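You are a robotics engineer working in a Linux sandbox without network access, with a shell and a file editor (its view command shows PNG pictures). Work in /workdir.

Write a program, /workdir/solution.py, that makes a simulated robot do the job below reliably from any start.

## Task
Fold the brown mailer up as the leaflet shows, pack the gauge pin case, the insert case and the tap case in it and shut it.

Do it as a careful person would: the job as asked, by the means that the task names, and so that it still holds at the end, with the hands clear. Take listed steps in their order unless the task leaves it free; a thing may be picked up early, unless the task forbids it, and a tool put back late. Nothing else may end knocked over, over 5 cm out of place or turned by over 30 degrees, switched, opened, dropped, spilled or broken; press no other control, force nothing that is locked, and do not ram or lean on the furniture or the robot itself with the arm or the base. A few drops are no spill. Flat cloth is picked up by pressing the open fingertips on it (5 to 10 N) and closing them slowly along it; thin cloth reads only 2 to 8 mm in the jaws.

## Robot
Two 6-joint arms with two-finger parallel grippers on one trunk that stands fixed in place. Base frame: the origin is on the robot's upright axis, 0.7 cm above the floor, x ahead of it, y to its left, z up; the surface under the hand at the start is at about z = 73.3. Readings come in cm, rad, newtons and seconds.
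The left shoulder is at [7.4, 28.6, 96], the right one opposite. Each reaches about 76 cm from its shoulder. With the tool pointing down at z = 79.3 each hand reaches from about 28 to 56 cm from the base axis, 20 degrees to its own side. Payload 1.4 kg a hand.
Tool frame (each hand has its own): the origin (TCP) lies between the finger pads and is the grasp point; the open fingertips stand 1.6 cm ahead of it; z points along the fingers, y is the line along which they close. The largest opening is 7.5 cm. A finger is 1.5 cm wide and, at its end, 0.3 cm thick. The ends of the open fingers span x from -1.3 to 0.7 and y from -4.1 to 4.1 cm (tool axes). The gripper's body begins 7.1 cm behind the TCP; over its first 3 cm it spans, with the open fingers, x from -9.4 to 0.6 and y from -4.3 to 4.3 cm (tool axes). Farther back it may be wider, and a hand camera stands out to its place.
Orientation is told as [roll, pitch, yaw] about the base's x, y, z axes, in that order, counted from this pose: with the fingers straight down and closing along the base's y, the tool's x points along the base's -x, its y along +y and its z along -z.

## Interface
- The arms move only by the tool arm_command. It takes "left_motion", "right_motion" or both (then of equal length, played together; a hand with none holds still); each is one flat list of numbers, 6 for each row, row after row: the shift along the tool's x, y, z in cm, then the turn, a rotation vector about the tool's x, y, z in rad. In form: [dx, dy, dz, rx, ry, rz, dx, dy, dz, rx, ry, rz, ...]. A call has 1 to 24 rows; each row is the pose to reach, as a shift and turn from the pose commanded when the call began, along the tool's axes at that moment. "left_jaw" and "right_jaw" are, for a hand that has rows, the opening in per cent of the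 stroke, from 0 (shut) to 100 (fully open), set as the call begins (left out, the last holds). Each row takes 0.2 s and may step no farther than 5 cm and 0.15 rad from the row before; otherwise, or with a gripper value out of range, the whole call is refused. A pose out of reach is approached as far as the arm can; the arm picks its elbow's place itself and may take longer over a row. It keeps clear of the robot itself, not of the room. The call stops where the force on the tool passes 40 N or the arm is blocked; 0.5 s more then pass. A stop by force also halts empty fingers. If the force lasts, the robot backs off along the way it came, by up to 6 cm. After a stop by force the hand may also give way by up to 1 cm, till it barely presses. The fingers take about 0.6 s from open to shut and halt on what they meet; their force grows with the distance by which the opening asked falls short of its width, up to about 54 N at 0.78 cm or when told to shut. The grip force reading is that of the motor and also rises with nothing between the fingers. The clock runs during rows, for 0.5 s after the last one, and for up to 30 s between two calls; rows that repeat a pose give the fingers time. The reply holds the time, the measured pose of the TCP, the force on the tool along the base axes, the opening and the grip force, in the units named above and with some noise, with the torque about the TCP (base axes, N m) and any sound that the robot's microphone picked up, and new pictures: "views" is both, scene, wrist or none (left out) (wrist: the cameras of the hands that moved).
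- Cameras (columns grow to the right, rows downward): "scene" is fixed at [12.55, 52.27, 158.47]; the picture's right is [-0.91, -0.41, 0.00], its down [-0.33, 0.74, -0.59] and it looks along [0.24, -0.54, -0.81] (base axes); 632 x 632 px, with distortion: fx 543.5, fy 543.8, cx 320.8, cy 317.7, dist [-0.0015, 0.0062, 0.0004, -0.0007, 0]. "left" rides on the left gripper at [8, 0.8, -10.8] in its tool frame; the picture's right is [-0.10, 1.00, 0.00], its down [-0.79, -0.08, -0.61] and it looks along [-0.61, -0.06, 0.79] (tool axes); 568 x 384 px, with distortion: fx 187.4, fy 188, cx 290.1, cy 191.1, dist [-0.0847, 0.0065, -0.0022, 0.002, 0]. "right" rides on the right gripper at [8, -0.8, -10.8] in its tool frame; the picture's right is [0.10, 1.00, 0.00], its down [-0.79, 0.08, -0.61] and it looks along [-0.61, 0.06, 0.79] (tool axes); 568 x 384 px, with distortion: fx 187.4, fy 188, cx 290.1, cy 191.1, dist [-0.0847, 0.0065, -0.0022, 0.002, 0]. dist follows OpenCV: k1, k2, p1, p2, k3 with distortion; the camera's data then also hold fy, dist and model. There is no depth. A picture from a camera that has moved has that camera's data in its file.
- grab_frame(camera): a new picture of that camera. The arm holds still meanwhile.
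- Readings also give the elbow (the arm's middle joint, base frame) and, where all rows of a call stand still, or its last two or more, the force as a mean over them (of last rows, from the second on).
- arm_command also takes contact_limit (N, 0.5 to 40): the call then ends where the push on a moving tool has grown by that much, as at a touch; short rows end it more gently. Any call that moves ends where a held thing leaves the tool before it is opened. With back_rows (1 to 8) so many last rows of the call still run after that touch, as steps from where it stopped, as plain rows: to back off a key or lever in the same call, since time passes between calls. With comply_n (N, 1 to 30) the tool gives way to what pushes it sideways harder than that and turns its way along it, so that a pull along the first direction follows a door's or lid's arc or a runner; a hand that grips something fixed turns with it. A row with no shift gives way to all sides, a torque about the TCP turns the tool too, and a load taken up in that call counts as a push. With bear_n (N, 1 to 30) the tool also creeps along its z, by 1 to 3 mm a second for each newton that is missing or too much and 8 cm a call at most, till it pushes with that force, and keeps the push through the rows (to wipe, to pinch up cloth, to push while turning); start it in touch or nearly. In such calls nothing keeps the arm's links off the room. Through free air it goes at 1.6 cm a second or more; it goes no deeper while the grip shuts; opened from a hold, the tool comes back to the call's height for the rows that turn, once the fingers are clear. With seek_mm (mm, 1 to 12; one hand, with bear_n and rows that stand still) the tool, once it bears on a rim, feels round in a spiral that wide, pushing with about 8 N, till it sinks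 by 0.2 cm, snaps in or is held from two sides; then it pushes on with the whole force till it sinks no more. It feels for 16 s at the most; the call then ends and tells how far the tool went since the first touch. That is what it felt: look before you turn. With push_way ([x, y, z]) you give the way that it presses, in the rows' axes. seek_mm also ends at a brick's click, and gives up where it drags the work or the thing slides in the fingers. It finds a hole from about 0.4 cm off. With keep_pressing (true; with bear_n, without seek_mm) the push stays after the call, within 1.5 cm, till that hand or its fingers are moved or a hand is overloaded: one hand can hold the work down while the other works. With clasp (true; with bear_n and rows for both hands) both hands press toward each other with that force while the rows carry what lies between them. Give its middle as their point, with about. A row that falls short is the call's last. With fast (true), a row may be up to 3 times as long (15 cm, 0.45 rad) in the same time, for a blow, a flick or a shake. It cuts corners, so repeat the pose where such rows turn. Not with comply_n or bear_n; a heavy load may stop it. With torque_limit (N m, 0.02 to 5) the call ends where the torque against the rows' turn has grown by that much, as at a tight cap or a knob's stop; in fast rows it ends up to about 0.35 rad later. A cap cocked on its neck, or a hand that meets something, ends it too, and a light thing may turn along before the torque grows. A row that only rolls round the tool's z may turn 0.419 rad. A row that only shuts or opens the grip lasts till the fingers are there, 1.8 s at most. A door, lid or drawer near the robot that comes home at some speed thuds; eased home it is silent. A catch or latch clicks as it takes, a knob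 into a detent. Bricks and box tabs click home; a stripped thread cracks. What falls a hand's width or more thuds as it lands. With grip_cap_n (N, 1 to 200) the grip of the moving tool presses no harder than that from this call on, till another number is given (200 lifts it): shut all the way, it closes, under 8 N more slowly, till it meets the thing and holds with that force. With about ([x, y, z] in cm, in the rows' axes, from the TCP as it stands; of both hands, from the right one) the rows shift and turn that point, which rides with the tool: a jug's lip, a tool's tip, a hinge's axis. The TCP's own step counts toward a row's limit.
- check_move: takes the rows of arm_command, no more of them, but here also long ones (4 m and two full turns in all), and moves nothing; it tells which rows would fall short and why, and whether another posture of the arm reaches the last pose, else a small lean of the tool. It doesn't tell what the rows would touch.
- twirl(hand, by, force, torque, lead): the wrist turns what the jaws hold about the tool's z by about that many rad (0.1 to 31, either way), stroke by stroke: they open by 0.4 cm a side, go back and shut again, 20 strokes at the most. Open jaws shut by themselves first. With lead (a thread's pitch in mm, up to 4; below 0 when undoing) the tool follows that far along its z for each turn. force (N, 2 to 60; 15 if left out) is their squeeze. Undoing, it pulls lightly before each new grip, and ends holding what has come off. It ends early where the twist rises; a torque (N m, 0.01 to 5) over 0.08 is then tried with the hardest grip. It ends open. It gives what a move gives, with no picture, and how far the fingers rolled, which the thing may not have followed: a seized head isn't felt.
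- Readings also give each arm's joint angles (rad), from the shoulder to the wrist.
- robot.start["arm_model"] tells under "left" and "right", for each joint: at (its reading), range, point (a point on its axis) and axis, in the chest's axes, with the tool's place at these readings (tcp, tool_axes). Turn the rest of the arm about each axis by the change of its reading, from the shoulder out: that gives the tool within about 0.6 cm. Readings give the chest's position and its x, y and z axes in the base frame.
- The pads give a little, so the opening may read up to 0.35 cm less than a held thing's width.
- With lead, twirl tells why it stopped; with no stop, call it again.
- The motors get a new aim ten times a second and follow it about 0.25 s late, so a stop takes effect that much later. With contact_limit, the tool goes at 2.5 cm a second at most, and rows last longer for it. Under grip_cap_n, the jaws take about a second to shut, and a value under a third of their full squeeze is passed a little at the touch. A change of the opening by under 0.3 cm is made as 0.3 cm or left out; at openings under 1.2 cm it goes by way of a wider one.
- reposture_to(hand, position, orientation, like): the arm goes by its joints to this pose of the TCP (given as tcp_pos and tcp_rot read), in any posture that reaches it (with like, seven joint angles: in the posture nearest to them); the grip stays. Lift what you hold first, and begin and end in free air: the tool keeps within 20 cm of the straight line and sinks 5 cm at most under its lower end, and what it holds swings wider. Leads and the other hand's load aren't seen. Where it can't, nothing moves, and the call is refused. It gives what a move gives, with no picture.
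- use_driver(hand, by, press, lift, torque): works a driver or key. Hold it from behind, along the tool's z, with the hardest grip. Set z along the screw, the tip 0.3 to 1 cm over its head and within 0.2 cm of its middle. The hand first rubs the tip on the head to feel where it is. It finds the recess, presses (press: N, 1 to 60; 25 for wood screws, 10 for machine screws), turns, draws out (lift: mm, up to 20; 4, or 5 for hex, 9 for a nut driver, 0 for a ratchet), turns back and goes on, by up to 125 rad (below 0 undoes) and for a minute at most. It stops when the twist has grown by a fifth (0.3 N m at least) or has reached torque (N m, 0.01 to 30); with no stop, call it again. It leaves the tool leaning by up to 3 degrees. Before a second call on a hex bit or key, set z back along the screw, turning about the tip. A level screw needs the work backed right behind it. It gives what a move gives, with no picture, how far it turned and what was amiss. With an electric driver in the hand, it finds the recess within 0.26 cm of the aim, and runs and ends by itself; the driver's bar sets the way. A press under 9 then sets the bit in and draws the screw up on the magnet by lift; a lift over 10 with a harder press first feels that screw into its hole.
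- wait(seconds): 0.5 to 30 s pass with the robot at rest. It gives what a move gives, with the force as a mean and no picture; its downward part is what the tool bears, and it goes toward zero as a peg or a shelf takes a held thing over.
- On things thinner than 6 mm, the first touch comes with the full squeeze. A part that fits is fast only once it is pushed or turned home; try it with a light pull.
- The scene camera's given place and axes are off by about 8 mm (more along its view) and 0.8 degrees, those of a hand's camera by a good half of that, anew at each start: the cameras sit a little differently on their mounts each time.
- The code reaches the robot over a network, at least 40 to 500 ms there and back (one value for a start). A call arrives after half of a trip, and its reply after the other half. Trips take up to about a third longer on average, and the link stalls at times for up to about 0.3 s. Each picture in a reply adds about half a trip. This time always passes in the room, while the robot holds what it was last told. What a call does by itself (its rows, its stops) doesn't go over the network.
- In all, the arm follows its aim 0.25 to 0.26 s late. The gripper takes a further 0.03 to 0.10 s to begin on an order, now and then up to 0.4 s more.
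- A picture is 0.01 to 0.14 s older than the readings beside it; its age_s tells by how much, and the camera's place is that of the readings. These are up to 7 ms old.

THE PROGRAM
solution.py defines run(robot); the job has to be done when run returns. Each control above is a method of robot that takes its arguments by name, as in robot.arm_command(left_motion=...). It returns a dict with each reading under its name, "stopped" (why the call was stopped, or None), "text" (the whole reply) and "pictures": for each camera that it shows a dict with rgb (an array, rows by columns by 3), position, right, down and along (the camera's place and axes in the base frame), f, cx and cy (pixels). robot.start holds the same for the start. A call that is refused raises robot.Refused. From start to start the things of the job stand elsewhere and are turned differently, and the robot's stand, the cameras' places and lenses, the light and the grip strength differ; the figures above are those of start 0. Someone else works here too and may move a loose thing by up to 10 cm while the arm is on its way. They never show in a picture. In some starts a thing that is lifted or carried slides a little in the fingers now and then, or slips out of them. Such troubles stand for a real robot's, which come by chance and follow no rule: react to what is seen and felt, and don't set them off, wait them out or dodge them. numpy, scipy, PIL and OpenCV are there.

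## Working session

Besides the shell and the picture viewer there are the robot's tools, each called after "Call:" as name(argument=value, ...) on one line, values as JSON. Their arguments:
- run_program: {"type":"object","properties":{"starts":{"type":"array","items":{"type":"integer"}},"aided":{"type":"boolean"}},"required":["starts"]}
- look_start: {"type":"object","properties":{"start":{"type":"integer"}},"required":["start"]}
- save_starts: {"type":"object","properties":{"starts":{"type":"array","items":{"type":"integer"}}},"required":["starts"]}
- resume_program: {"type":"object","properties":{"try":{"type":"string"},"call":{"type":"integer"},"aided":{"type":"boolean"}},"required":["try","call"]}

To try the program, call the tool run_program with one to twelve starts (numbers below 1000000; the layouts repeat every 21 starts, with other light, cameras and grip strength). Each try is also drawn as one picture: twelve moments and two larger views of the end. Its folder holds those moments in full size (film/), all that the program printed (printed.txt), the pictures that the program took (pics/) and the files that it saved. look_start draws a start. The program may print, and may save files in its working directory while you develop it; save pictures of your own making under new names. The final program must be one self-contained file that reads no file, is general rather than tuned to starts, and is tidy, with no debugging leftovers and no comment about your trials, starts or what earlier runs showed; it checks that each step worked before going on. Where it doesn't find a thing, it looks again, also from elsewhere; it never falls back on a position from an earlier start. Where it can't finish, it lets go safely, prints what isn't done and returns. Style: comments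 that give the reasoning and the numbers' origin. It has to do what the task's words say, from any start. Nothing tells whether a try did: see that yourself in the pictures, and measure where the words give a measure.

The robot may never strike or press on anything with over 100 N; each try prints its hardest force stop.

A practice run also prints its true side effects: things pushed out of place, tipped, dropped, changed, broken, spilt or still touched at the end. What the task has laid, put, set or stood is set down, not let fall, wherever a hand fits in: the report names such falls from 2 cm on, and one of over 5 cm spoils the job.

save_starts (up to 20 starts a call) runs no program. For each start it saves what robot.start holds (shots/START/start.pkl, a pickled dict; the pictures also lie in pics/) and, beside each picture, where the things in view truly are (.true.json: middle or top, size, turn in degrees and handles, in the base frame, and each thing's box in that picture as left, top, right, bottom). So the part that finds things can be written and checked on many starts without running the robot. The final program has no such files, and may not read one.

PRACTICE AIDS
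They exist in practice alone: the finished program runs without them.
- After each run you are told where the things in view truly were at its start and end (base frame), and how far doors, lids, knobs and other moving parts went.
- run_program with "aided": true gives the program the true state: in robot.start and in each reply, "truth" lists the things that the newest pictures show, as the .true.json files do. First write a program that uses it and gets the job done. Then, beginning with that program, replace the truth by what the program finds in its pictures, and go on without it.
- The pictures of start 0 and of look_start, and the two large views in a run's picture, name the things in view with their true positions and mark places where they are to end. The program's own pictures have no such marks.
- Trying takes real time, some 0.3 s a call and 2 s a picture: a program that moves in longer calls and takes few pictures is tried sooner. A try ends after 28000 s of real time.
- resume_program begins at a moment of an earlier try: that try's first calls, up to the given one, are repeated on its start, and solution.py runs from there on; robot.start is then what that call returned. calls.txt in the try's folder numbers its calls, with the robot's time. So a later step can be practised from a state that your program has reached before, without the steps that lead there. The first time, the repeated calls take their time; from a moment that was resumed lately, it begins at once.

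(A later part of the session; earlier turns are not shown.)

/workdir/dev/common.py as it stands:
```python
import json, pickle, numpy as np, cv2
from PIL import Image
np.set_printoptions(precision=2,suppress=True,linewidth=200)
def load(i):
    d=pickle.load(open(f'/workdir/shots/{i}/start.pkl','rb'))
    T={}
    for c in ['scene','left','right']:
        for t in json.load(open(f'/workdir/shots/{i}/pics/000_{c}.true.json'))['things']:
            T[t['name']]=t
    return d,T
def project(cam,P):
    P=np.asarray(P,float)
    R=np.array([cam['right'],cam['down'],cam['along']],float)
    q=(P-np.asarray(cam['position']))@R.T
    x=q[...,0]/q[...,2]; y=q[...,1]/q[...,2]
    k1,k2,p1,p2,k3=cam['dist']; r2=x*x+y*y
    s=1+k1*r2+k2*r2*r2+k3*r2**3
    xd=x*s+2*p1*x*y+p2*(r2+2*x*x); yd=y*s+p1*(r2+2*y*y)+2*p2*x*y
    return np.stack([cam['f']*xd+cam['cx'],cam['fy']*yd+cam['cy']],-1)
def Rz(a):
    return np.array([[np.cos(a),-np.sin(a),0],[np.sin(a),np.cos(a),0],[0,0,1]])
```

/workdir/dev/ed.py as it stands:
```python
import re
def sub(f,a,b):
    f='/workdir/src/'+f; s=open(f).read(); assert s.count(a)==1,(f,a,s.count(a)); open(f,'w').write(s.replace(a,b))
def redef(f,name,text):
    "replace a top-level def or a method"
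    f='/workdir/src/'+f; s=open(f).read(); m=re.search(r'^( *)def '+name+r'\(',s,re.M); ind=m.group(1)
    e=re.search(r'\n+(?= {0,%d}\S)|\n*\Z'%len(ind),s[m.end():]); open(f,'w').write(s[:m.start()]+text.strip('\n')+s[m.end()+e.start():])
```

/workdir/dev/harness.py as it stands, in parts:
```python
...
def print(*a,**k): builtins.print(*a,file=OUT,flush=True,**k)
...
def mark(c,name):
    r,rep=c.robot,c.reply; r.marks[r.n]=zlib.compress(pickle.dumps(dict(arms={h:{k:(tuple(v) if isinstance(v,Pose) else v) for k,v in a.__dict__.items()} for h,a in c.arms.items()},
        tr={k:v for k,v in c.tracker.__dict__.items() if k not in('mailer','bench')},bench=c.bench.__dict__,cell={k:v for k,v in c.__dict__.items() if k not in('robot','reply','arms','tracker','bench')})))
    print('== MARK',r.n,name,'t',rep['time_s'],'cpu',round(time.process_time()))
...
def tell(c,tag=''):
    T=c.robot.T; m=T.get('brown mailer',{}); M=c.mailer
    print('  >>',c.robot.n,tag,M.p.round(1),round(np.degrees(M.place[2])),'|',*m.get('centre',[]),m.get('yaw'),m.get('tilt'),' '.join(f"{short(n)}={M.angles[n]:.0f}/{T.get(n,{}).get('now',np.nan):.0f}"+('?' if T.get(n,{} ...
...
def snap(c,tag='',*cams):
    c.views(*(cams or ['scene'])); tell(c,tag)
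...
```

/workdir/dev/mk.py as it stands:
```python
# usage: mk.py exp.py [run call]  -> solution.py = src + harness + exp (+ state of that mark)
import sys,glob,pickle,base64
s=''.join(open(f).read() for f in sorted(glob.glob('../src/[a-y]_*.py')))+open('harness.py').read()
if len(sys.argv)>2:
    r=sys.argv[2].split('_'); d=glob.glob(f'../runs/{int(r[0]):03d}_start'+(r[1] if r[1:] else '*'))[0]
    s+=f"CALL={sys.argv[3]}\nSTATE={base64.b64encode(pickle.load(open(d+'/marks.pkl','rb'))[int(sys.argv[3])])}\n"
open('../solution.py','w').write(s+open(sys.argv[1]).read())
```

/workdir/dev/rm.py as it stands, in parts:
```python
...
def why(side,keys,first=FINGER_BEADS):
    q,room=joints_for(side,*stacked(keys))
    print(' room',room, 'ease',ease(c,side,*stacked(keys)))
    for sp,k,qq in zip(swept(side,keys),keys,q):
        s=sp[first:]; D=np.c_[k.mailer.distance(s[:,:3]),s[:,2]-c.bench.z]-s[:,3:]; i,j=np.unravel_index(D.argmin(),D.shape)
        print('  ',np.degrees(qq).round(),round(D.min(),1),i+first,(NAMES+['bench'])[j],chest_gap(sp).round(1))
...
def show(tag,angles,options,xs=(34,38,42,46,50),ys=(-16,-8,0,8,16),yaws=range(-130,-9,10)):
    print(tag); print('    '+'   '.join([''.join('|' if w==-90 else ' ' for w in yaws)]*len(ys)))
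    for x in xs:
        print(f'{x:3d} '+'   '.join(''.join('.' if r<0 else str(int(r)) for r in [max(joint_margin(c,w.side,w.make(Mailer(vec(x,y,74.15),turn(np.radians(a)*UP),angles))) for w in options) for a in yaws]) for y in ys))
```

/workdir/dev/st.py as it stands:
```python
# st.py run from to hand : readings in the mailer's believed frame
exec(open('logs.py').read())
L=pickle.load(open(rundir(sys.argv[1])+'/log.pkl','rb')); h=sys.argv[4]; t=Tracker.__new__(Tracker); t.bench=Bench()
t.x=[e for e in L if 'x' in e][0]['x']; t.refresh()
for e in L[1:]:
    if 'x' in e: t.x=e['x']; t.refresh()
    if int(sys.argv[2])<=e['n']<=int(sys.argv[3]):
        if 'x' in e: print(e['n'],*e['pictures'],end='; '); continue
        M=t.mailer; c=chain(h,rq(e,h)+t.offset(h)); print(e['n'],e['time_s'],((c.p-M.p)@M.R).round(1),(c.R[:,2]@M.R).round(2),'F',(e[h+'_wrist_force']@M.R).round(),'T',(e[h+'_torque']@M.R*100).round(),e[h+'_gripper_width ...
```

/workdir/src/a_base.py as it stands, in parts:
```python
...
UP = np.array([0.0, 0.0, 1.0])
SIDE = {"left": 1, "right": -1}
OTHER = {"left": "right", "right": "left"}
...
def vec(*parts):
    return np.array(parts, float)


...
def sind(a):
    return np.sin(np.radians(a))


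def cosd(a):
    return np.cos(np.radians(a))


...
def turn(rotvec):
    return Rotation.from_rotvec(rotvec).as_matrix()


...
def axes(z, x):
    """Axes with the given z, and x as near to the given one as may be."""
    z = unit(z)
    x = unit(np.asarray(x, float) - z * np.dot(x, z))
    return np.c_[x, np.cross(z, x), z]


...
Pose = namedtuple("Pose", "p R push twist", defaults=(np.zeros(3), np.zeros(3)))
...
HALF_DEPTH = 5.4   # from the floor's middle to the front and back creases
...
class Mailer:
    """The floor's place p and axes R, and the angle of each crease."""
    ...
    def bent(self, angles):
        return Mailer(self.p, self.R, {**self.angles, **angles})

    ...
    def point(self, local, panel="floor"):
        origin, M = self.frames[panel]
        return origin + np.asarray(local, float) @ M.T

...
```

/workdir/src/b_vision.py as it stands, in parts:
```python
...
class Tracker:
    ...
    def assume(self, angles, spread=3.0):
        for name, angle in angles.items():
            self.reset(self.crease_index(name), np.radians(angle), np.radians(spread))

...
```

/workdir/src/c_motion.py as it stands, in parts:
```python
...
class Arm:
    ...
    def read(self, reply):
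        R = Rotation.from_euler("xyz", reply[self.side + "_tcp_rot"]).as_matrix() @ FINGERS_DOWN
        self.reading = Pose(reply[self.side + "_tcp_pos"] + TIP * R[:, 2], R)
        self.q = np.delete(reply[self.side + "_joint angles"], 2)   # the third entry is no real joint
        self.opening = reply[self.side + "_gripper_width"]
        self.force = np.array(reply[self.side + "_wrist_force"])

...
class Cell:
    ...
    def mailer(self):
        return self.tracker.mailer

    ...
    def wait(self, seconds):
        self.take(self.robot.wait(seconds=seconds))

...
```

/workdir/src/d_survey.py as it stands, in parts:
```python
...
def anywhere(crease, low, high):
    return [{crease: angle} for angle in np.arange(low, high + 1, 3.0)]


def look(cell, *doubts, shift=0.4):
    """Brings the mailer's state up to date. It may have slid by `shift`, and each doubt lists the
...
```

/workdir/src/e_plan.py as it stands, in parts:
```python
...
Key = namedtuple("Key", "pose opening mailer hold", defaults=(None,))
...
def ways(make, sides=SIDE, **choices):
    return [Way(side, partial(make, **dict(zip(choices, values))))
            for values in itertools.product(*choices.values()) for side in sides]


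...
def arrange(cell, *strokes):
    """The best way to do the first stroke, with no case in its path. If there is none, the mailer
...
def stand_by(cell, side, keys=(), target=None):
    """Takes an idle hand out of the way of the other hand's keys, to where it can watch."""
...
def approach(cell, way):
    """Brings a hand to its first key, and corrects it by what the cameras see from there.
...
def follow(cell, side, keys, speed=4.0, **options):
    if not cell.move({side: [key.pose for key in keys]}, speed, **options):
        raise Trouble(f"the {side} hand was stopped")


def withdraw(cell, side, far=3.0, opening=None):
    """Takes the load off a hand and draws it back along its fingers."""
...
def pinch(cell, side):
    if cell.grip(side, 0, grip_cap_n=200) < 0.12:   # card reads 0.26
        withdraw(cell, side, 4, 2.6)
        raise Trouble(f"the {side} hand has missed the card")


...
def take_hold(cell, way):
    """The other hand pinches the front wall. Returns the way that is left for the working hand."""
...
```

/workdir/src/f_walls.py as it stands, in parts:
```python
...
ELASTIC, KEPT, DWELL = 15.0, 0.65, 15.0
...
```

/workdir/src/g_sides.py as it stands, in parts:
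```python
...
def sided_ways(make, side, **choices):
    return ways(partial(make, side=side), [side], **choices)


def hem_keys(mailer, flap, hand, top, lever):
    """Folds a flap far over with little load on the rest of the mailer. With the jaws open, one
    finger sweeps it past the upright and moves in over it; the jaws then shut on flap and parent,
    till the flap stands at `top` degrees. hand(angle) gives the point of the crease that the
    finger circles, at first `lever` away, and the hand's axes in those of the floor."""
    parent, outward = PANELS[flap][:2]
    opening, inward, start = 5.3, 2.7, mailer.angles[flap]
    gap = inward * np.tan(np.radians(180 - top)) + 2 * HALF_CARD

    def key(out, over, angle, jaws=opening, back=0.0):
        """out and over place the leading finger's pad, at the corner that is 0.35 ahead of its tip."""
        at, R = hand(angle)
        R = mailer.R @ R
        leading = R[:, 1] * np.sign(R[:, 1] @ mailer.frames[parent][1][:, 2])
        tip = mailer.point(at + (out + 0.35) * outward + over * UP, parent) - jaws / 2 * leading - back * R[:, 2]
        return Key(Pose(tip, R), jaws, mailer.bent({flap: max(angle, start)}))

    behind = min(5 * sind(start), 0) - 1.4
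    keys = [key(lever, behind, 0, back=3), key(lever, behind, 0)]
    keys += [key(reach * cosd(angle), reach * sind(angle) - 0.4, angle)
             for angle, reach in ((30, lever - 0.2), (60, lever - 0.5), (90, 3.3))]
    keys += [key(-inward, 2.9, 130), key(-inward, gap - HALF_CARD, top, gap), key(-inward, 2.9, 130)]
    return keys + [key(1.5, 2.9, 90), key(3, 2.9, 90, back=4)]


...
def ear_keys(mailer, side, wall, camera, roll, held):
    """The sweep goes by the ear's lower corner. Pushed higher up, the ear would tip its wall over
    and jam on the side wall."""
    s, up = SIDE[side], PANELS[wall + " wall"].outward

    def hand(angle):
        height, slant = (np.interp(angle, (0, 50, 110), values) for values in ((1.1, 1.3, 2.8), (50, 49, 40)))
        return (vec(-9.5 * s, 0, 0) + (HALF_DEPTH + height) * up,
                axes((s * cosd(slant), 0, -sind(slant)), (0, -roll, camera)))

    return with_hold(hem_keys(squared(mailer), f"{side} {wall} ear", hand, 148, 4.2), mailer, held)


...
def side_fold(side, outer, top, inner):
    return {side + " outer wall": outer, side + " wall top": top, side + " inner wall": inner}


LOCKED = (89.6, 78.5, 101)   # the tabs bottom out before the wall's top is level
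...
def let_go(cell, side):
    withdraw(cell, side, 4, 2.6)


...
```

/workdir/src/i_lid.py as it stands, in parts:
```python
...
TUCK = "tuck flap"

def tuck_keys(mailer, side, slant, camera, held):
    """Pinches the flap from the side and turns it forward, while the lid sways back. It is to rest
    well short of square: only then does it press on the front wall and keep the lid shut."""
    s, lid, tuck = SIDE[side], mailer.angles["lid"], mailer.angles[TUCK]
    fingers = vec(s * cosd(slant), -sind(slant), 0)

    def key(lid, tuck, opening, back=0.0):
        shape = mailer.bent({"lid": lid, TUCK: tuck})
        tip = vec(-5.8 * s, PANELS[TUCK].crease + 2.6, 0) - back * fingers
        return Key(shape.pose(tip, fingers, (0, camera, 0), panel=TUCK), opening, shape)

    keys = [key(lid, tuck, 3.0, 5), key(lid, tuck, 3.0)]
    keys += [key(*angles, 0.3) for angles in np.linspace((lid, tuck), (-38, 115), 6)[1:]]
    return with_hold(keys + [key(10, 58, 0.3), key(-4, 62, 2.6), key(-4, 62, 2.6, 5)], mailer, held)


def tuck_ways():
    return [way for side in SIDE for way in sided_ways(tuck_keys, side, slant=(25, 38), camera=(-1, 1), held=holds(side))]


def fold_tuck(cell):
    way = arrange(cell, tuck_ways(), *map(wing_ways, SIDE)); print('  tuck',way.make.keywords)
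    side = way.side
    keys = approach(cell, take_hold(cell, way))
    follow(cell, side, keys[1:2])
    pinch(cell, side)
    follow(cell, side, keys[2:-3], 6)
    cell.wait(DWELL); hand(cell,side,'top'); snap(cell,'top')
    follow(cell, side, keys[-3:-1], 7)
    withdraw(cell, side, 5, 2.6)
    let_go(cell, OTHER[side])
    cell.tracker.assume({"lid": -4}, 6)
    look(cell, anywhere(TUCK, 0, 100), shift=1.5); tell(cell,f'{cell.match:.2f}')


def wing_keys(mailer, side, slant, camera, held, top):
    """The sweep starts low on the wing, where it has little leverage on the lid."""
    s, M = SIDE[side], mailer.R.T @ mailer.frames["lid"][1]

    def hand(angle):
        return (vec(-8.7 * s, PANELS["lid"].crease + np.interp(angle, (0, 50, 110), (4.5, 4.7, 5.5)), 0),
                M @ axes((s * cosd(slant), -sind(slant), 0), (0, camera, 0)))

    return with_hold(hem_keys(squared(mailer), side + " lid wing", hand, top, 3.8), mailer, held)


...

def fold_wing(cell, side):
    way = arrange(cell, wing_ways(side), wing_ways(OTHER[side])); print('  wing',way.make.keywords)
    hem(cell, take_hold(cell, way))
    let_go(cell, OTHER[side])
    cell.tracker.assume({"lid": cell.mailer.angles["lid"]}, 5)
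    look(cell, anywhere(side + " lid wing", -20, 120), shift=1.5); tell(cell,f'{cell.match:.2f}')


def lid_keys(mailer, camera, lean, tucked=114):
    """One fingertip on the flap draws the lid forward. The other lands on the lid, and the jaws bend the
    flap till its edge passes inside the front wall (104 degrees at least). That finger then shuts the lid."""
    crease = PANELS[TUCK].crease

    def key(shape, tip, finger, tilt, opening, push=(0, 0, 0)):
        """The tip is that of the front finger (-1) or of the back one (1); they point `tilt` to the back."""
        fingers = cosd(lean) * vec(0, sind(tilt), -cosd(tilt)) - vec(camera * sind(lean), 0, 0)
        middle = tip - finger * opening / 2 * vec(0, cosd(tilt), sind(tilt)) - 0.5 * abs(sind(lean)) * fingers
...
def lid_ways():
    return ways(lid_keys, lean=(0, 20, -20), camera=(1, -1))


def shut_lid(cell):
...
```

```bash
cd /workdir/dev; cat > l.sh <<'E'
f=$(ls -d /workdir/runs/* | tail -1); cat $f/out.txt | sed -E 's/ ([LR](FE|BE|OW|WT|IW)|[FB]W)=[-0-9]+\/([-0-9]+|nan)\??//g; s/Grasp\(panel=.front wall., //; s/ T \[[^]]*\]//; s/ +/ /g' | grep -v '>>.*grip' | cut -c1-220 | tail -${1:-70}
E
sh l.sh
```

```text
 tuck {'side': 'right', 'slant': 38, 'camera': -1, 'held': along=-5.0, slant=60, camera=-1)}
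 726 r top at [ 5.4 9. 15.2] err [-0.4 -0.7 0.6] [0. 1. 2.] F [ 4. -2. 6.] w 0.21
 >> 727 top [46.4 -4.4 74. ] -129 | 47.0 -4.8 74.2 -129.0 0 LID=1/-29 TF=0/111 RLW=-0/-4
 >> 737 0.81 [46.4 -4.3 74. ] -128 | 46.9 -4.8 74.2 -129.0 0 LID=-6/-8 TF=64/65 RLW=-0/-4
== MARK 737 tuck t 1094.2 cpu 2
 carry right {'slant': 75, 'along': -4, 'camera': 1} [ 42. -0. -90.01] goal [ 42. 0. -90.01]
 756 r carried at [ -1. -12.8 3.6] err [-0.6 0.1 0.2] [ 0. 1. -2.] F [-8. 2. -3.] w 0.25
 >> 762 carried 0.86 [42.5 -0.3 74. ] -92 | 43.0 -0.6 74.2 -92.0 0 LID=-7/-8 TF=64/65 RLW=-0/-4
 wing {'top': 157, 'side': 'left', 'slant': 40, 'camera': 1, 'held': along=5.0, slant=60, camera=1)}
 798 l over at [-6.7 6.3 11.2] err [-0.3 0.2 -0. ] [0. 0. 0.] F [-4. 1. 2.] w 5.25
 800 l squeezed at [-5.8 5.7 11.7] err [ 0.5 -0.1 0.3] [ 1. -1. -1.] F [-2. 8. -1.] w 1.47
 >> 801 squeezed [42.4 -0.2 74. ] -92 | 42.2 -1.0 74.3 -92.0 0 LID=-7/7 TF=64/65 RLW=-0/-4? LLW=0/9
 >> 808 0.74 [41.6 -0.3 74. ] -90 | 42.1 -0.6 74.2 -91.0 0 LID=-7/2 TF=64/65 RLW=-0/-4 LLW=-4/1
== MARK 808 wing t 1199.2 cpu 8
 wing {'top': 157, 'side': 'right', 'slant': 30, 'camera': -1, 'held': along=-5.0, slant=60, camera=-1)}
 848 r over at [ 6.4 6.2 11.3] err [0. 0.1 0. ] [0. 0. 0.] F [ 1. -6. 1.] w 5.31
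 850 r squeezed at [ 6.1 5.4 11.4] err [-0.2 -0.4 0.1] [-1. 0. 0.] F [ 2. 1. -2.] w 1.57
 >> 851 squeezed [41.3 -0.3 74. ] -91 | 40.9 -0.5 74.3 -93.0 1 LID=-7/9 TF=65/65 RLW=-0/6 LLW=-4/1?
 >> 858 0.64 [40.4 -0.6 74. ] -93 | 41.0 -0.9 74.2 -93.0 0 TF=65/65 RLW=7/1
== MARK 858 wing t 1275.9 cpu 12
 carry left {'slant': 75, 'along': -4, 'camera': -1} [ 40. -0. -120.01] goal [ 40. 0. -120.01]
 873 l carried at [-6.4 -3.2 3.5] err [0.2 0.2 0.1] [-0. -0. 2.] F [-3. -6. -1.] w 0.25
 >> 879 carried 0.87 [40.5 0. 74. ] -119 | 40.9 -0.3 74.2 -119.0 0 LID=3/1 TF=65/65 RLW=6/1
 lid right {'lean': 20, 'camera': 1}
 894 r at [ 0.3 5. 17.8] err [ 0.3 -0.1 0.1] [-0. -0. -0.] F [-9. 5. 3.] w 5.78
 >> 897 [40.5 0. 74. ] -119 | 40.9 -0.3 74.2 -119.0 0 LID=3/1 TF=65/70 RLW=6/1
 898 r at [ 0.1 2.3 16.6] err [0.1 0.1 0.3] [0. 0. 0.] F [-6. 4. 2.] w 5.46
 >> 901 [40.5 0. 74. ] -119 | 40.9 -0.3 74.2 -119.0 0 LID=3/12 TF=65/74 RLW=6/1
 902 r at [-0. -0.1 14.8] err [-0.1 0. 0.6] [0. 1. 0.] F [-7. 5. 3.] w 5.46
 >> 905 [40.5 0. 74. ] -119 | 40.9 -0.3 74.2 -119.0 0 LID=3/17 TF=65/89 RLW=6/1
 906 r at [-0.3 -1.5 13. ] err [-0.3 0.3 1.4] [1. 2. 0.] F [-6. 4. 5.] w 5.19
 >> 909 [40.5 0. 74. ] -119 | 40.9 -0.3 74.2 -119.0 0 LID=3/30 TF=65/90 RLW=6/1
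 910 r at [-0.3 -2.1 12.1] err [-0.3 -0.4 1. ] [-1. 1. 0.] F [-6. 1. 4.] w 4.41
 >> 913 [40.5 0. 74. ] -119 | 40.8 -0.2 74.2 -119.0 0 LID=3/38 TF=65/96 RLW=6/1
 914 r at [-0.3 -2. 11.6] err [-0.3 -0.5 0.9] [-1. 1. 0.] F [-6. 0. 3.] w 3.67
 >> 917 [40.5 0. 74. ] -119 | 40.8 -0.2 74.2 -119.0 0 LID=3/42 TF=65/108 RLW=6/1
 918 r at [-0.3 -2.7 10.2] err [-0.3 -0.4 0.9] [-0. 1. 0.] F [ 0. -2. 7.] w 3.74
 >> 921 [40.5 0. 74. ] -119 | 40.8 -0.2 74.2 -119.0 0 LID=3/51 TF=65/110 RLW=6/-2 LLW=0/-8
 922 r at [-0.3 -3.3 8.6] err [-0.4 -0.5 0.9] [0. 2. 0.] F [ 1. -3. 6.] w 3.74
 >> 925 [40.5 0. 74. ] -119 | 41.0 -0.2 74.2 -119.0 0 LID=3/62 TF=65/111 RLW=6/-11 LLW=0/-15
 926 r at [-0.5 -3.7 9.1] err [-0.6 0.3 1.1] [ 1. 2. -0.] F [ 5. -0. 4.] w 5.33
 >> 929 [40.5 0. 74. ] -119 | 41.0 -0.2 74.2 -120.0 0 LID=3/62 TF=65/78 RLW=6/-9 LLW=0/-14
 930 r at [-0.6 -4. 8.5] err [-0.7 0.5 1. ] [ 2. 2. -0.] F [ 6. -3. 5.] w 6.05
 >> 933 [40.5 0. 74. ] -119 | 41.0 -0.2 74.2 -120.0 0 LID=3/69 TF=65/66 RLW=6/-13 LLW=0/-18
 934 r at [-0.5 -4.7 6.5] err [-0.6 0. 0.2] [1. 1. 0.] F [-1. 1. 11.] w 6.03
 >> 937 [40.5 0. 74. ] -119 | 41.0 -0.2 74.2 -120.0 0 LID=3/85 TF=65/54 RLW=6/-24 LLW=0/-30
 >> 940 up [40.5 0. 74. ] -119 | 41.0 -0.2 74.2 -120.0 0 LID=90/64 TF=90/54 RLW=6/-12 LLW=0/-16
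 >> 944 0.65 [40.6 0.2 74. ] -119 | 41.0 -0.3 74.2 -120.0 0 LID=88/52 TF=82/55 RLW=6/-12 LLW=0/-16
== MARK 944 end t 1368.1 cpu 15
```

```bash
cd /workdir/dev; cat pics.py; python3 pics.py 45_3 3 1 794 795 801 844 851 916; python3 st.py 45_3 790 803 left
```

```text
# usage: pics.py run[_start] cols scale n n n ...  (call numbers; suffix o = overlay of the state believed after that look)
exec(open('env.py').read())
r=sys.argv[1].split('_'); d=glob.glob(f'../runs/{int(r[0]):03d}_start'+(r[1] if r[1:] else '*'))[0]; L=pickle.load(open(d+'/log.pkl','rb')); ims=[]; k=float(sys.argv[3])
for a in sys.argv[4:]:
    e=[e for e in L if e.get('n')==int(a)][0]
    for n,p in e['pictures'].items():
        im=cv2.imdecode(p['rgb'],1)[...,::-1]; im=(255*(im/255)**.8).astype('uint8')
        for u,s in zip(*e.get('edges',((),()))): cv2.circle(im,tuple(np.round(u).astype(int)),0 if n=='scene' else 1,(255,0,0) if s else (0,0,255),-1)
        if n=='scene':
            v=View(n,{**p,'rgb':im}); x=e['x'][Tracker.AT['place']]; u=v.project(vec(x[0],x[1],79)); h=v.f[0]/norm(v.p-vec(x[0],x[1],79))*21; z=192/h
            im=cv2.warpAffine(im,np.array([[z,0,284-z*u[0]],[0,z,192-z*u[1]]]),(568,384),flags=cv2.INTER_CUBIC)
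        im=cv2.resize(im,None,fx=k,fy=k,interpolation=cv2.INTER_AREA); cv2.putText(im,a+n[0],(3,14),0,.5,(255,255,0)); ims.append(im)
sheet(ims,int(sys.argv[2]))
790 1164.8 [-14.8  10.5  11.9] [ 0.77 -0.09 -0.63] F [ 1. -3. -2.] T [-6. 17. -0.] 5.25 [-0.03  1.14  0.87  1.31  0.65  1.47]
791 1165.8 [-14.9   9.9  11.4] [ 0.77 -0.11 -0.63] F [-2.  9. -2.] T [-4.  7. -2.] 5.25 [-0.04  1.15  0.9   1.31  0.65  1.47]
792 1166.8 [-15.   10.6  11.7] [ 0.77 -0.09 -0.63] F [ 1.  0. -2.] T [-9. -9.  5.] 5.25 [-0.04  1.14  0.88  1.29  0.65  1.47]
793 1167.8 [-15.   10.6  11.7] [ 0.77 -0.09 -0.64] F [-1.  5. -3.] T [-2. -8.  4.] 5.25 [-0.04  1.14  0.88  1.29  0.65  1.47]
794 1172.0 [-6.8  7.  11.7] [ 0.77 -0.06 -0.64] F [-2. 10. -2.] T [  6.  12. -19.] 5.25 [0.14 0.88 1.39 0.8  0.64 1.77]
795 1172.9 [-6.7  6.5 11.4] [ 0.77 -0.08 -0.64] F [-2. -0.  2.] T [ 3. 11. -9.] 5.25 [0.14 0.88 1.4  0.81 0.64 1.76]
796 1173.9 [-6.6  6.4 11.4] [ 0.77 -0.08 -0.64] F [-4.  0.  2.] T [ 13.  12. -23.] 5.25 [0.15 0.88 1.4  0.81 0.64 1.77]
797 1174.8 [-6.6  6.2 11.4] [ 0.77 -0.09 -0.64] F [-4.  0.  2.] T [ 10.  13. -11.] 5.25 [0.15 0.88 1.4  0.82 0.64 1.77]
798 1175.8 [-6.6  6.1 11.4] [ 0.77 -0.09 -0.64] F [-4.  1.  2.] T [  5.  14. -12.] 5.25 [0.15 0.88 1.4  0.83 0.64 1.76]
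799 1177.1 [-5.9  5.8 11.7] [ 0.77 -0.09 -0.63] F [-2.  7. -2.] T [  0.  16. -10.] 3.34 [0.16 0.87 1.41 0.81 0.62 1.76]
800 1192.6 [-5.7  5.6 11.8] [ 0.78 -0.1  -0.62] F [-2.  8. -1.] T [-7. 17. -5.] 1.47 [0.16 0.87 1.42 0.81 0.62 1.76]
801 left; 802 1195.3 [-14.7   5.8  13.5] [ 0.77 -0.12 -0.63] F [ 3. -8.  1.] T [  0. -11.   3.] 5.27 [-0.03  0.92  1.25  1.2   0.65  1.47]
803 1196.0 [-14.7   5.6  13.6] [ 0.77 -0.12 -0.63] F [ 3. -8.  2.] T [ 0. -8.  8.] 5.27 [-0.03  0.92  1.25  1.21  0.65  1.46]
```

View /workdir/tmp/a.png

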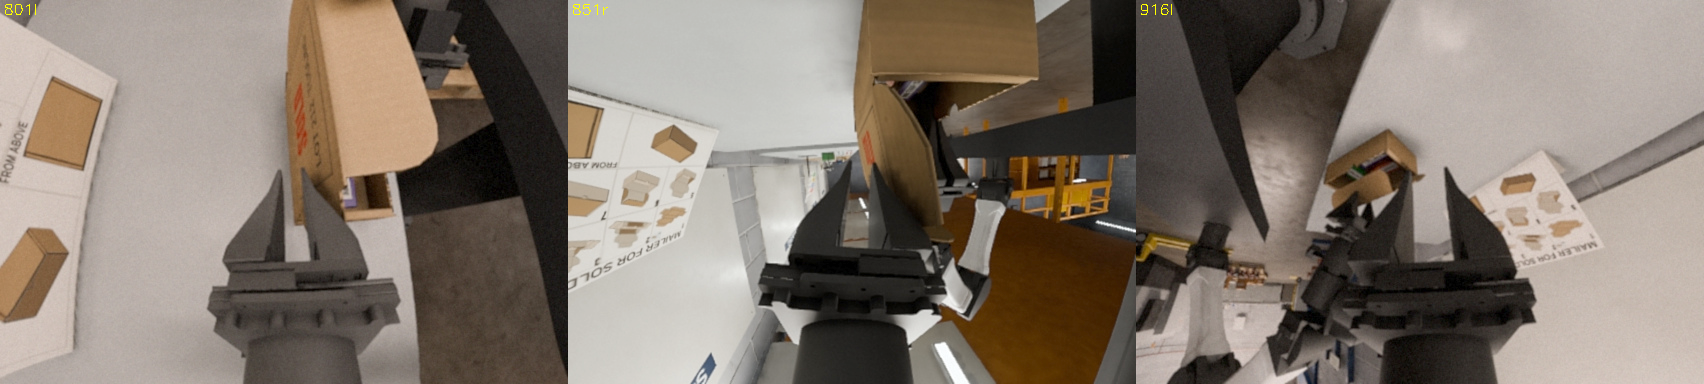

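```bash
cd /workdir/dev
python3 - <<'E'
exec(open('ed.py').read())
sub('g_sides.py','def hem_keys(mailer, flap, hand, top, lever):','def hem_keys(mailer, flap, hand, top):')
sub('g_sides.py','''finger circles, at first `lever` away, and the hand's axes in those of the floor."""''','''finger circles and, in the floor's axes, the hand's axes."""''')
sub('g_sides.py','''    keys = [key(lever, behind, 0, back=3), key(lever, behind, 0)]
    keys += [key(reach * cosd(angle), reach * sind(angle) - 0.4, angle)
             for angle, reach in ((30, lever - 0.2), (60, lever - 0.5), (90, 3.3))]
''','''    keys = [key(4.2, behind, 0, back=3), key(4.2, behind, 0)]
    keys += [key(reach * cosd(angle), reach * sind(angle) - 0.4, angle) for angle, reach in ((30, 4), (60, 3.7), (90, 3.3))]
''')
sub('g_sides.py','hand, 148, 4.2), mailer','hand, 148), mailer')
s=open('../src/i_lid.py').read()
a,b,c=s.index('def tuck_keys'),s.index('def wing_keys'),s.index('def lid_keys')
wing='''def wing_keys(mailer, wing, lean, top=160):
    """Pinches a wing from above and turns it against the lid. The hand presses the mailer onto the
    bench the harder the farther it turns, so that the mailer does not turn along."""
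    name, s = wing + " lid wing", SIDE[wing]
    fingers = vec(s * sind(lean), -cosd(lean), 0)

    def key(angle, opening, back=0.0, press=0.0):
        shape = mailer.bent({name: angle, TUCK: mailer.angles[TUCK] - np.interp(angle, (115, top), (0, 35))})
        pose = shape.pose(vec(-12.2 * s, 17.7, 0) - back * fingers, fingers, (s, 0, 0), panel=name)
        lever = mailer.point((-np.interp(angle, (0, 90, top), (10, 6.5, 4)) * s, HALF_DEPTH, 0)) - pose.p
        return Key(Pose(pose.p, pose.R, -press * UP, np.cross(lever, -press * UP)), opening, shape)

    start = mailer.angles[name]
    keys = [key(start, 3.0, 4), key(start, 3.0)]
    keys += [key(angle, 0.3, press=np.interp(angle, (40, 90, 130), (3, 6, 12))) for angle in np.linspace(start, top, 9)[1:]]
    return keys + [key(130, 0.3), key(100, 0.3), key(94, 2.2), key(94, 2.2, 4)]


def wing_ways(wing):
    return ways(partial(wing_keys, wing=wing), lean=(15, 25))


def fold_wing(cell, wing):
    way = arrange(cell, wing_ways(wing), wing_ways(OTHER[wing]), tuck_ways()); print('  wing',way.side,way.make.keywords)
    side = way.side
    stand_by(cell, OTHER[side], way.make(cell.mailer))
    wring(cell, side, approach(cell, way))
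    cell.tracker.assume({"lid": cell.mailer.angles["lid"], TUCK: -5}, 6)
    look(cell, anywhere(wing + " lid wing", -20, 120), shift=2); tell(cell,f'{cell.match:.2f}')


'''
wring='''def wring(cell, side, keys):
    """Pinches card at the second key, folds it, and lets it come back by the last four."""
    follow(cell, side, keys[1:2])
    pinch(cell, side)
    follow(cell, side, keys[2:-4], 6)
    cell.wait(DWELL); hand(cell,side,'top'); snap(cell,'top',side,OTHER[side],'scene')
    follow(cell, side, keys[-4:-1], 7)
    withdraw(cell, side, 4.5, keys[-1].opening)


'''
s=s[:a]+wring+wing+s[a:b]+s[c:]
open('../src/i_lid.py','w').write(s)
redef('i_lid.py','fold_tuck','''def fold_tuck(cell):
    way = arrange(cell, tuck_ways(), lid_ways()); print('  tuck',way.make.keywords)
    wring(cell, way.side, approach(cell, take_hold(cell, way)))
    let_go(cell, OTHER[way.side])
    cell.tracker.assume({"lid": -6}, 6)
    look(cell, anywhere(TUCK, 0, 100), shift=1.5); tell(cell,f'{cell.match:.2f}')
''')
sub('i_lid.py','[key(10, 58, 0.3), key(-4, 62, 2.6), key(-4, 62, 2.6, 5)]','[key(-20, 80, 0.3), key(10, 56, 0.3), key(-6, 64, 2.6), key(-6, 64, 2.6, 5)]')
sub('i_lid.py','vec(-5.8 * s,','vec(-4.5 * s,')
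sub('i_lid.py','slant, camera, held):\n    """Pinches the flap','slant, sway, held):\n    """Pinches the flap')
sub('i_lid.py','(0, camera, 0), panel=TUCK','(0, -1, 0), panel=TUCK')
sub('i_lid.py','(-38, 115)','(-sway, 115)')
sub('i_lid.py','slant=(25, 38), camera=(-1, 1)','sway=(38, 48), slant=(48, 56)')
E
cat > t.py <<'E'
exec(open('rm.py').read())
A={'front wall':90,'back wall':90,**{f'{s} {w} ear':90 for s in SIDE for w in('front','back')},**side_fold('left',*LOCKED),**side_fold('right',*LOCKED)}
K=dict(xs=(36,42,48),ys=(-8,0,8),yaws=range(-180,1,10))
for h in SIDE: show('left wing by '+h,A,[w for w in wing_ways('left') if w.side==h],**K)
why('left',wing_keys(Mailer(vec(42,0,74.15),turn(np.radians(-90)*UP),A),'left',15))
A.update({s+' lid wing':93 for s in SIDE})
show('tuck',A,[w for w in tuck_ways() if w.side=='left'],**K)
E
time python3 t.py
```

```text
left wing by left
             |                     |                     |         
 36 ...................   ...................   ...................
 42 ...................   ...................   ...................
 48 ...................   ...................   ...................
left wing by right
             |                     |                     |         
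 36 ...................   ...................   ...................
 42 ...................   ...................   ...................
 48 ...................   ...................   ...................
 room [ 0.3   0.27 -0.13 -0.56 -1.02 -0.69 -0.25  0.16  0.36  0.03  0.36 -0.25 -0.38 -0.36] ease -19.187201874278383
   [ 11.  34.  78.  65.  75. 101.] 7.7 54 tuck flap 13.9
   [ 12.  36.  83.  57.  75. 102.] 3.6 54 tuck flap 13.6
   [ 14.  27.  99.  46.  78. 125.] 3.6 54 tuck flap 14.8
   [ 19.  20. 109.  38.  82. 150.] 3.8 54 tuck flap 15.4
   [ 26.  17. 113.  35.  89. 176.] 3.9 54 tuck flap 15.6
   [  33.   18.  111.   37.   96. -157.] 4.1 54 tuck flap 15.5
   [  39.   24.  102.   43.  101. -132.] 4.2 42 tuck flap 15.0
   [  42.   33.   88.   54.  104. -109.] 2.7 42 tuck flap 14.0
   [ 43.  45.  69.  67. 105. -87.] 1.7 42 tuck flap 12.3
   [ 42.  62.  38.  86. 104. -68.] 0.6 42 tuck flap 9.2
   [ 43.  39.  79.  60. 105. -98.] 2.2 42 tuck flap 13.3
   [  39.   24.  102.   43.  101. -132.] 4.2 42 tuck flap 15.0
   [  37.   22.  106.   41.  100. -140.] 4.2 54 tuck flap 15.2
   [  39.   18.  102.   49.  100. -138.] 6.5 42 tuck flap 15.6
tuck
             |                     |                     |         
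 36 .......022211......   .......02222210....   ........10112210...
 42 .........2211......   ........022211.....   .........222210....
 48 ..........111......   ..........2210.....   ..........221......
real	0m28.305s
user	0m28.249s
sys	0m0.124s
```

```bash
cd /workdir/dev; python3 - <<'E'
exec(open('ed.py').read())
sub('i_lid.py','def wing_keys(mailer, wing, lean, top=160):','def wing_keys(mailer, wing, lean, camera=1, top=160):')
sub('i_lid.py','fingers, (s, 0, 0), panel=name','fingers, (s * camera, 0, 0), panel=name')
E
cat > t.py <<'E'
exec(open('rm.py').read())
A={'front wall':90,'back wall':90,**{f'{s} {w} ear':90 for s in SIDE for w in('front','back')},**side_fold('left',*LOCKED),**side_fold('right',*LOCKED)}
K=dict(xs=(36,42,48),ys=(-10,0,10),yaws=range(-270,90,15))
A['right lid wing']=93
for lean,cam in((15,1),(25,1),(48,-1)):
  for h in SIDE: show(f'left wing {lean} {cam} by '+h,A,ways(partial(wing_keys,wing='left',lean=lean,camera=cam),[h]),**K)
A.update({s+' lid wing':93 for s in SIDE})
show('tuck',A,[w for w in tuck_ways() if w.side=='left'],**K)
E
time python3 t.py
```

```text
left wing 15 1 by left
                |                          |                          |           
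 36 ........................   ........................   ........................
 42 ........................   ........................   ...................0....
 48 ........................   ........................   ........................
left wing 15 1 by right
                |                          |                          |           
 36 10.....................1   ........................   ........................
 42 .......................0   ........................   ........................
 48 ........................   ........................   ........................
left wing 25 1 by left
                |                          |                          |           
 36 ........................   ........................   ........................
 42 ........................   ........................   ........................
 48 ........................   ........................   ........................
left wing 25 1 by right
                |                          |                          |           
 36 .......................0   ........................   ........................
 42 ........................   ........................   ........................
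 48 ........................   ........................   ........................
left wing 48 -1 by left
                |                          |                          |           
 36 ........................   ...........0............   ............0...........
 42 ........................   ........................   ............1...........
 48 ........................   ........................   ........................
left wing 48 -1 by right
                |                          |                          |           
 36 ........................   ........................   ........................
 42 ........................   ........................   ........................
 48 ........................   ........................   ........................
tuck
                |                          |                          |           
 36 ...........2211.........   ...........12221........   ...........000210.......
 42 ............210.........   ............2210........   ............1221........
 48 .............10.........   .............21.........   .............21.........
real	0m32.927s
user	0m32.475s
sys	0m0.094s
```

```bash
cd /workdir/dev; cat > t.py <<'E'
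exec(open('rm.py').read())
A={'front wall':90,'back wall':90,**{f'{s} {w} ear':90 for s in SIDE for w in('front','back')},**side_fold('left',*LOCKED),**side_fold('right',*LOCKED)}
A['right lid wing']=93
why('left',wing_keys(Mailer(vec(42,6,74.15),turn(np.radians(-95)*UP),A),'left',48,-1))
why('left',wing_keys(Mailer(vec(42,8,74.15),turn(np.radians(25)*UP),A),'left',15,1))
K=dict(xs=(32,36,40,44,48),ys=(0,6,12,18,24),yaws=range(-130,-49,5))
for lean,cam in((42,-1),(48,-1)):
  show(f'left wing {lean} {cam}',A,ways(partial(wing_keys,wing='left',lean=lean,camera=cam),['left']),**K)
E
time python3 t.py
```

```text
 room [0.23 0.41 0.75 0.93 0.75 0.72 0.83 0.82 0.65 0.07 0.74 0.83 0.79 0.74] ease 0.7486325643421821
   [  -2.   42.   70.   75.   42. -100.] 9.8 38 left lid wing 12.8
   [  2.  41.  77.  64.  42. -94.] 5.8 41 tuck flap 12.9
   [  3.  26. 104.  31.  45. -64.] 5.7 41 tuck flap 14.9
   [  7.  15. 122.   7.  57. -37.] 5.6 41 tuck flap 15.8
   [ 14.   9. 132.  -6.  75. -14.] 5.3 41 tuck flap 14.2
   [ 23.   8. 134.  -9.  96.   5.] 4.8 37 tuck flap 11.4
   [ 31.  11. 127.  -1. 116.  26.] 3.9 37 tuck flap 10.8
   [ 37.  20. 113.  19. 131.  51.] 2.9 37 tuck flap 12.5
   [ 39.  34.  90.  49. 138.  81.] 2.4 36 tuck flap 14.0
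   [ 38.  52.  58.  84. 136. 109.] -0.3 54 right lid wing 11.1
   [ 38.  26. 103.  33. 135.  65.] 2.9 36 tuck flap 14.2
   [ 31.  11. 127.  -1. 116.  26.] 3.9 37 tuck flap 10.8
   [ 29.  10. 130.  -4. 110.  20.] 4.2 37 tuck flap 10.7
   [ 32.   1. 132.   3. 112.  22.] 8.2 37 tuck flap 8.0
 room [ 0.45  0.41  0.55  0.41  0.27  0.15  0.07  0.05  0.09  0.19  0.06  0.07  0.09 -0.11] ease -1.0532620327087683
   [ 63.   8. 114.  57. 105. -92.] 7.7 54 tuck flap 4.5
   [ 61.  11. 120.  48. 105. -94.] 3.6 54 tuck flap 1.9
   [ 60.  21. 106.  56. 104. -74.] 3.6 54 tuck flap 4.0
   [ 57.  31.  93.  65. 103. -57.] 3.8 54 tuck flap 6.6
   [ 53.  39.  80.  73. 100. -41.] 3.9 54 tuck flap 10.6
   [ 48.  45.  69.  79.  97. -26.] 4.1 54 tuck flap 12.3
   [ 43.  50.  61.  84.  93. -11.] 4.2 42 tuck flap 11.6
   [38. 51. 59. 85. 89.  3.] 2.7 42 tuck flap 11.4
   [32. 48. 63. 83. 86. 17.] 1.7 42 tuck flap 11.8
   [27. 43. 73. 77. 82. 31.] 0.6 42 tuck flap 12.7
   [35. 50. 61. 84. 87. 10.] 2.2 42 tuck flap 11.5
   [ 43.  50.  61.  84.  93. -11.] 4.2 42 tuck flap 11.6
   [ 45.  49.  63.  83.  94. -16.] 4.2 54 tuck flap 11.7
   [ 45.  51.  49.  94.  94. -15.] 6.5 42 tuck flap 11.3
left wing 42 -1
            |                   |                   |                   |                   |        
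 32 ..01210..........   ...01100.........   .....000.........   .................   .................
 36 ...0110..........   ....01210........   .....01110.......   ........0110.....   ..........000....
 40 .....1...........   .....0110........   ......01210......   ........1110.....   .........00110...
 44 .................   ......010........   .......0110......   ........01210....   ..........01210..
 48 .................   .................   ........00.......   .........010.....   ...........1110..
left wing 48 -1
            |                   |                   |                   |                   |        
 32 ...10............   ....0............   .................   .................   .................
 36 ....10...........   .....110.........   ......000........   .........0.......   .................
 40 .....0...........   ......11.........   .......010.......   ........0010.....   ...........00....
 44 .................   .......0.........   ........10.......   .........010.....   ...........110...
 48 .................   .................   .................   ..........10.....   ...........010...
real	0m5.004s
user	0m5.072s
sys	0m0.090s
```

```bash
cd /workdir/dev; python3 - <<'E'
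exec(open('ed.py').read())
sub('i_lid.py','def wing_keys(mailer, wing, lean, camera=1, top=160):','def wing_keys(mailer, side, lean, top=160):')
sub('i_lid.py','name, s = wing + " lid wing", SIDE[wing]','name, s = side + " lid wing", SIDE[side]')
sub('i_lid.py','vec(-12.2 * s, 17.7, 0) - back * fingers, fingers, (s * camera, 0, 0), panel=name','vec(-12.3 * s, 17.5, 0) - back * fingers, fingers, (-s, 0, 0), panel=name')
redef('i_lid.py','wing_ways','''def wing_ways(side):
    return sided_ways(wing_keys, side, lean=(42,))
''')
redef('i_lid.py','fold_wing','''def fold_wing(cell, side):
    way = arrange(cell, wing_ways(side)); print('  wing',way.side,way.make.keywords)
    stand_by(cell, OTHER[side], way.make(cell.mailer))
    wring(cell, side, approach(cell, way))
    cell.tracker.assume({"lid": cell.mailer.angles["lid"], TUCK: -5}, 6)
    look(cell, anywhere(side + " lid wing", -20, 120), shift=2); tell(cell,f'{cell.match:.2f}')
''')
E
cat > x9.py <<'E'
def main(c):
    A=lambda n:c.mailer.angles[n]
    for s in SIDE:
        if A(s+' lid wing')<80: fold_wing(c,s); mark(c,'wing')
    assert min(A(s+' lid wing') for s in SIDE)>80
    if A(TUCK)<45: fold_tuck(c); mark(c,'tuck')
    shut_lid(c)
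E
python3 mk.py x9.py 44_3 690 && time python3 dry.py 3; grep -v '^    \|>>' ../tmp/out.txt | cut -c1-220 | tail -14
```

```text
  carry left {'slant': 75, 'along': -4, 'camera': -1} [  38.      4.   -100.01] goal [  38.      4.   -100.01]
  wing left {'side': 'left', 'lean': 42}
== MARK 733 wing t 57.2 cpu 4
  carry left {'slant': 75, 'along': -4, 'camera': -1} [ 40.    -4.   -80.01] goal [ 40.    -4.   -80.01]
  wing right {'side': 'right', 'lean': 42}
== MARK 775 wing t 103.8 cpu 8
Traceback (most recent call last):
  File "solution.py", line 2199, in run
  File "solution.py", line 2221, in main
AssertionError
real	0m5.470s
user	0m7.546s
sys	0m0.128s
```

Call:
resume_program(try="044_start3", call=690, aided=true)

```text
start 3: the program ran to its end; ended at 1314 s after 199 calls; force stops 0; side effects: none; picture: runs/046_start3/film.png
truly, at the start (base frame, cm): brown mailer middle [42.0, 0.8, 74.2], turned -110.0 degrees; gauge pin case middle [44.8, -24.6, 74.9], turned -126.0 degrees; brown mailer inside top [42.4, 0.6, 74.4], turned -110.0 degrees; insert case middle [55.7, 45.8, 74.9], turned -39.0 degrees; tap case middle [61.0, -29.6, 74.9], turned -155.0 degrees; brown mailer front wall middle [34.2, 3.6, 74.2], turned to 0.0 degrees (shut 90.0, open 0.0); brown mailer left front ear middle [38.4, 14.7, 74.2], turned to -0.0 degrees (shut 90.0, open 0.0); brown mailer right front ear middle [30.3, -7.6, 74.2], turned to -0.0 degrees (shut 90.0, open 0.0); brown mailer left outer wall middle [46.4, 12.8, 74.2], turned to -0.0 degrees (shut 90.0, open 0.0); brown mailer left wall top middle [47.5, 15.8, 74.2], turned to 0.0 degrees (shut 90.0, open 0.0); brown mailer right outer wall middle [37.7, -11.2, 74.2], turned to -0.0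 degrees (shut 90.0, open 0.0); brown mailer left inner wall middle [48.6, 18.8, 74.2], turned to 0.0 degrees (shut 90.0, open 0.0); brown mailer right wall top middle [36.6, -14.3, 74.2], turned to 0.0 degrees (shut 90.0, open 0.0); brown mailer back wall middle [49.8, -2.1, 74.2], turned to -0.0 degrees (shut 90.0, open 0.0); brown mailer right inner wall middle [35.5, -17.2, 74.2], turned to 0.0 degrees (shut 90.0, open 0.0); brown mailer left back ear middle [53.7, 9.1, 74.2], turned to 0.0 degrees (shut 90.0, open 0.0)
truly, at the end (base frame, cm): brown mailer middle [36.7, -12.1, 74.2], turned -73.0 degrees; gauge pin case middle [38.5, -17.2, 75.2], turned -163.0 degrees; brown mailer inside top [37.1, -12.0, 74.4], turned -73.0 degrees; insert case middle [39.2, -9.5, 75.2], turned -75.0 degrees; tap case middle [34.5, -9.6, 75.2], turned -75.0 degrees; brown mailer tuck flap middle [35.8, -12.4, 90.3], turned to 55.8 degrees (shut 90.0, open 0.0); brown mailer right lid wing middle [40.7, -20.1, 84.1], turned to 89.2 degrees (shut 90.0, open 0.0); brown mailer lid middle [40.1, -11.1, 84.9], turned to 22.7 degrees (shut 90.0, open 0.0); brown mailer right wall top middle [39.5, -21.2, 80.1], turned to 86.6 degrees (shut 90.0, open 0.0); brown mailer left lid wing middle [35.7, -3.5, 84.1], turned to 92.9 degrees (shut 90.0, open 0.0); brown mailer right inner wall middle [39.4, -20.9, 77.2], turned to 92.7 degrees (shut 90.0, open 0.0); brown mailer right outer wall middle [39.6, -21.6, 77.2], turned to 89.5 degrees (shut 90.0, open 0.0); brown mailer front wall middle [31.6, -13.7, 77.1], turned to 90.1 degrees (shut 90.0, open 0.0); brown mailer back wall middle [41.9, -10.6, 77.1], turned to 89.5 degrees (shut 90.0, open 0.0); brown mailer left wall top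 middle [34.0, -3.0, 80.1], turned to 81.5 degrees (shut 90.0, open 0.0); brown mailer left inner wall middle [34.1, -3.4, 77.3], turned to 97.7 degrees (shut 90.0, open 0.0)
truly, parts that move: brown mailer front wall turns from 90 (shut) to 0 (open) degrees: 0 at the start, 0 to 90.2 on the way, 90.1 at the end; brown mailer left front ear turns from 90 (shut) to 0 (open) degrees: -0 at the start, -0 to 89.5 on the way, 89.5 at the end; brown mailer right front ear turns from 90 (shut) to 0 (open) degrees: -0 at the start, -0 to 89.5 on the way, 89.5 at the end; brown mailer left outer wall turns from 90 (shut) to 0 (open) degrees: -0 at the start, -0 to 89.6 on the way, 89.6 at the end; brown mailer left wall top turns from 90 (shut) to 0 (open) degrees: 0 at the start, 0 to 81.5 on the way, 81.5 at the end; brown mailer right outer wall turns from 90 (shut) to 0 (open) degrees: -0 at the start, -0 to 89.5 on the way, 89.5 at the end; brown mailer left inner wall turns from 90 (shut) to 0 (open) degrees: 0 at the start, 0 to 97.8 on the way, 97.7 at the end; brown mailer right wall top turns from 90 (shut) to 0 (open) degrees: 0 at the start, 0 to 86.6 on the way, 86.6 at the end
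```

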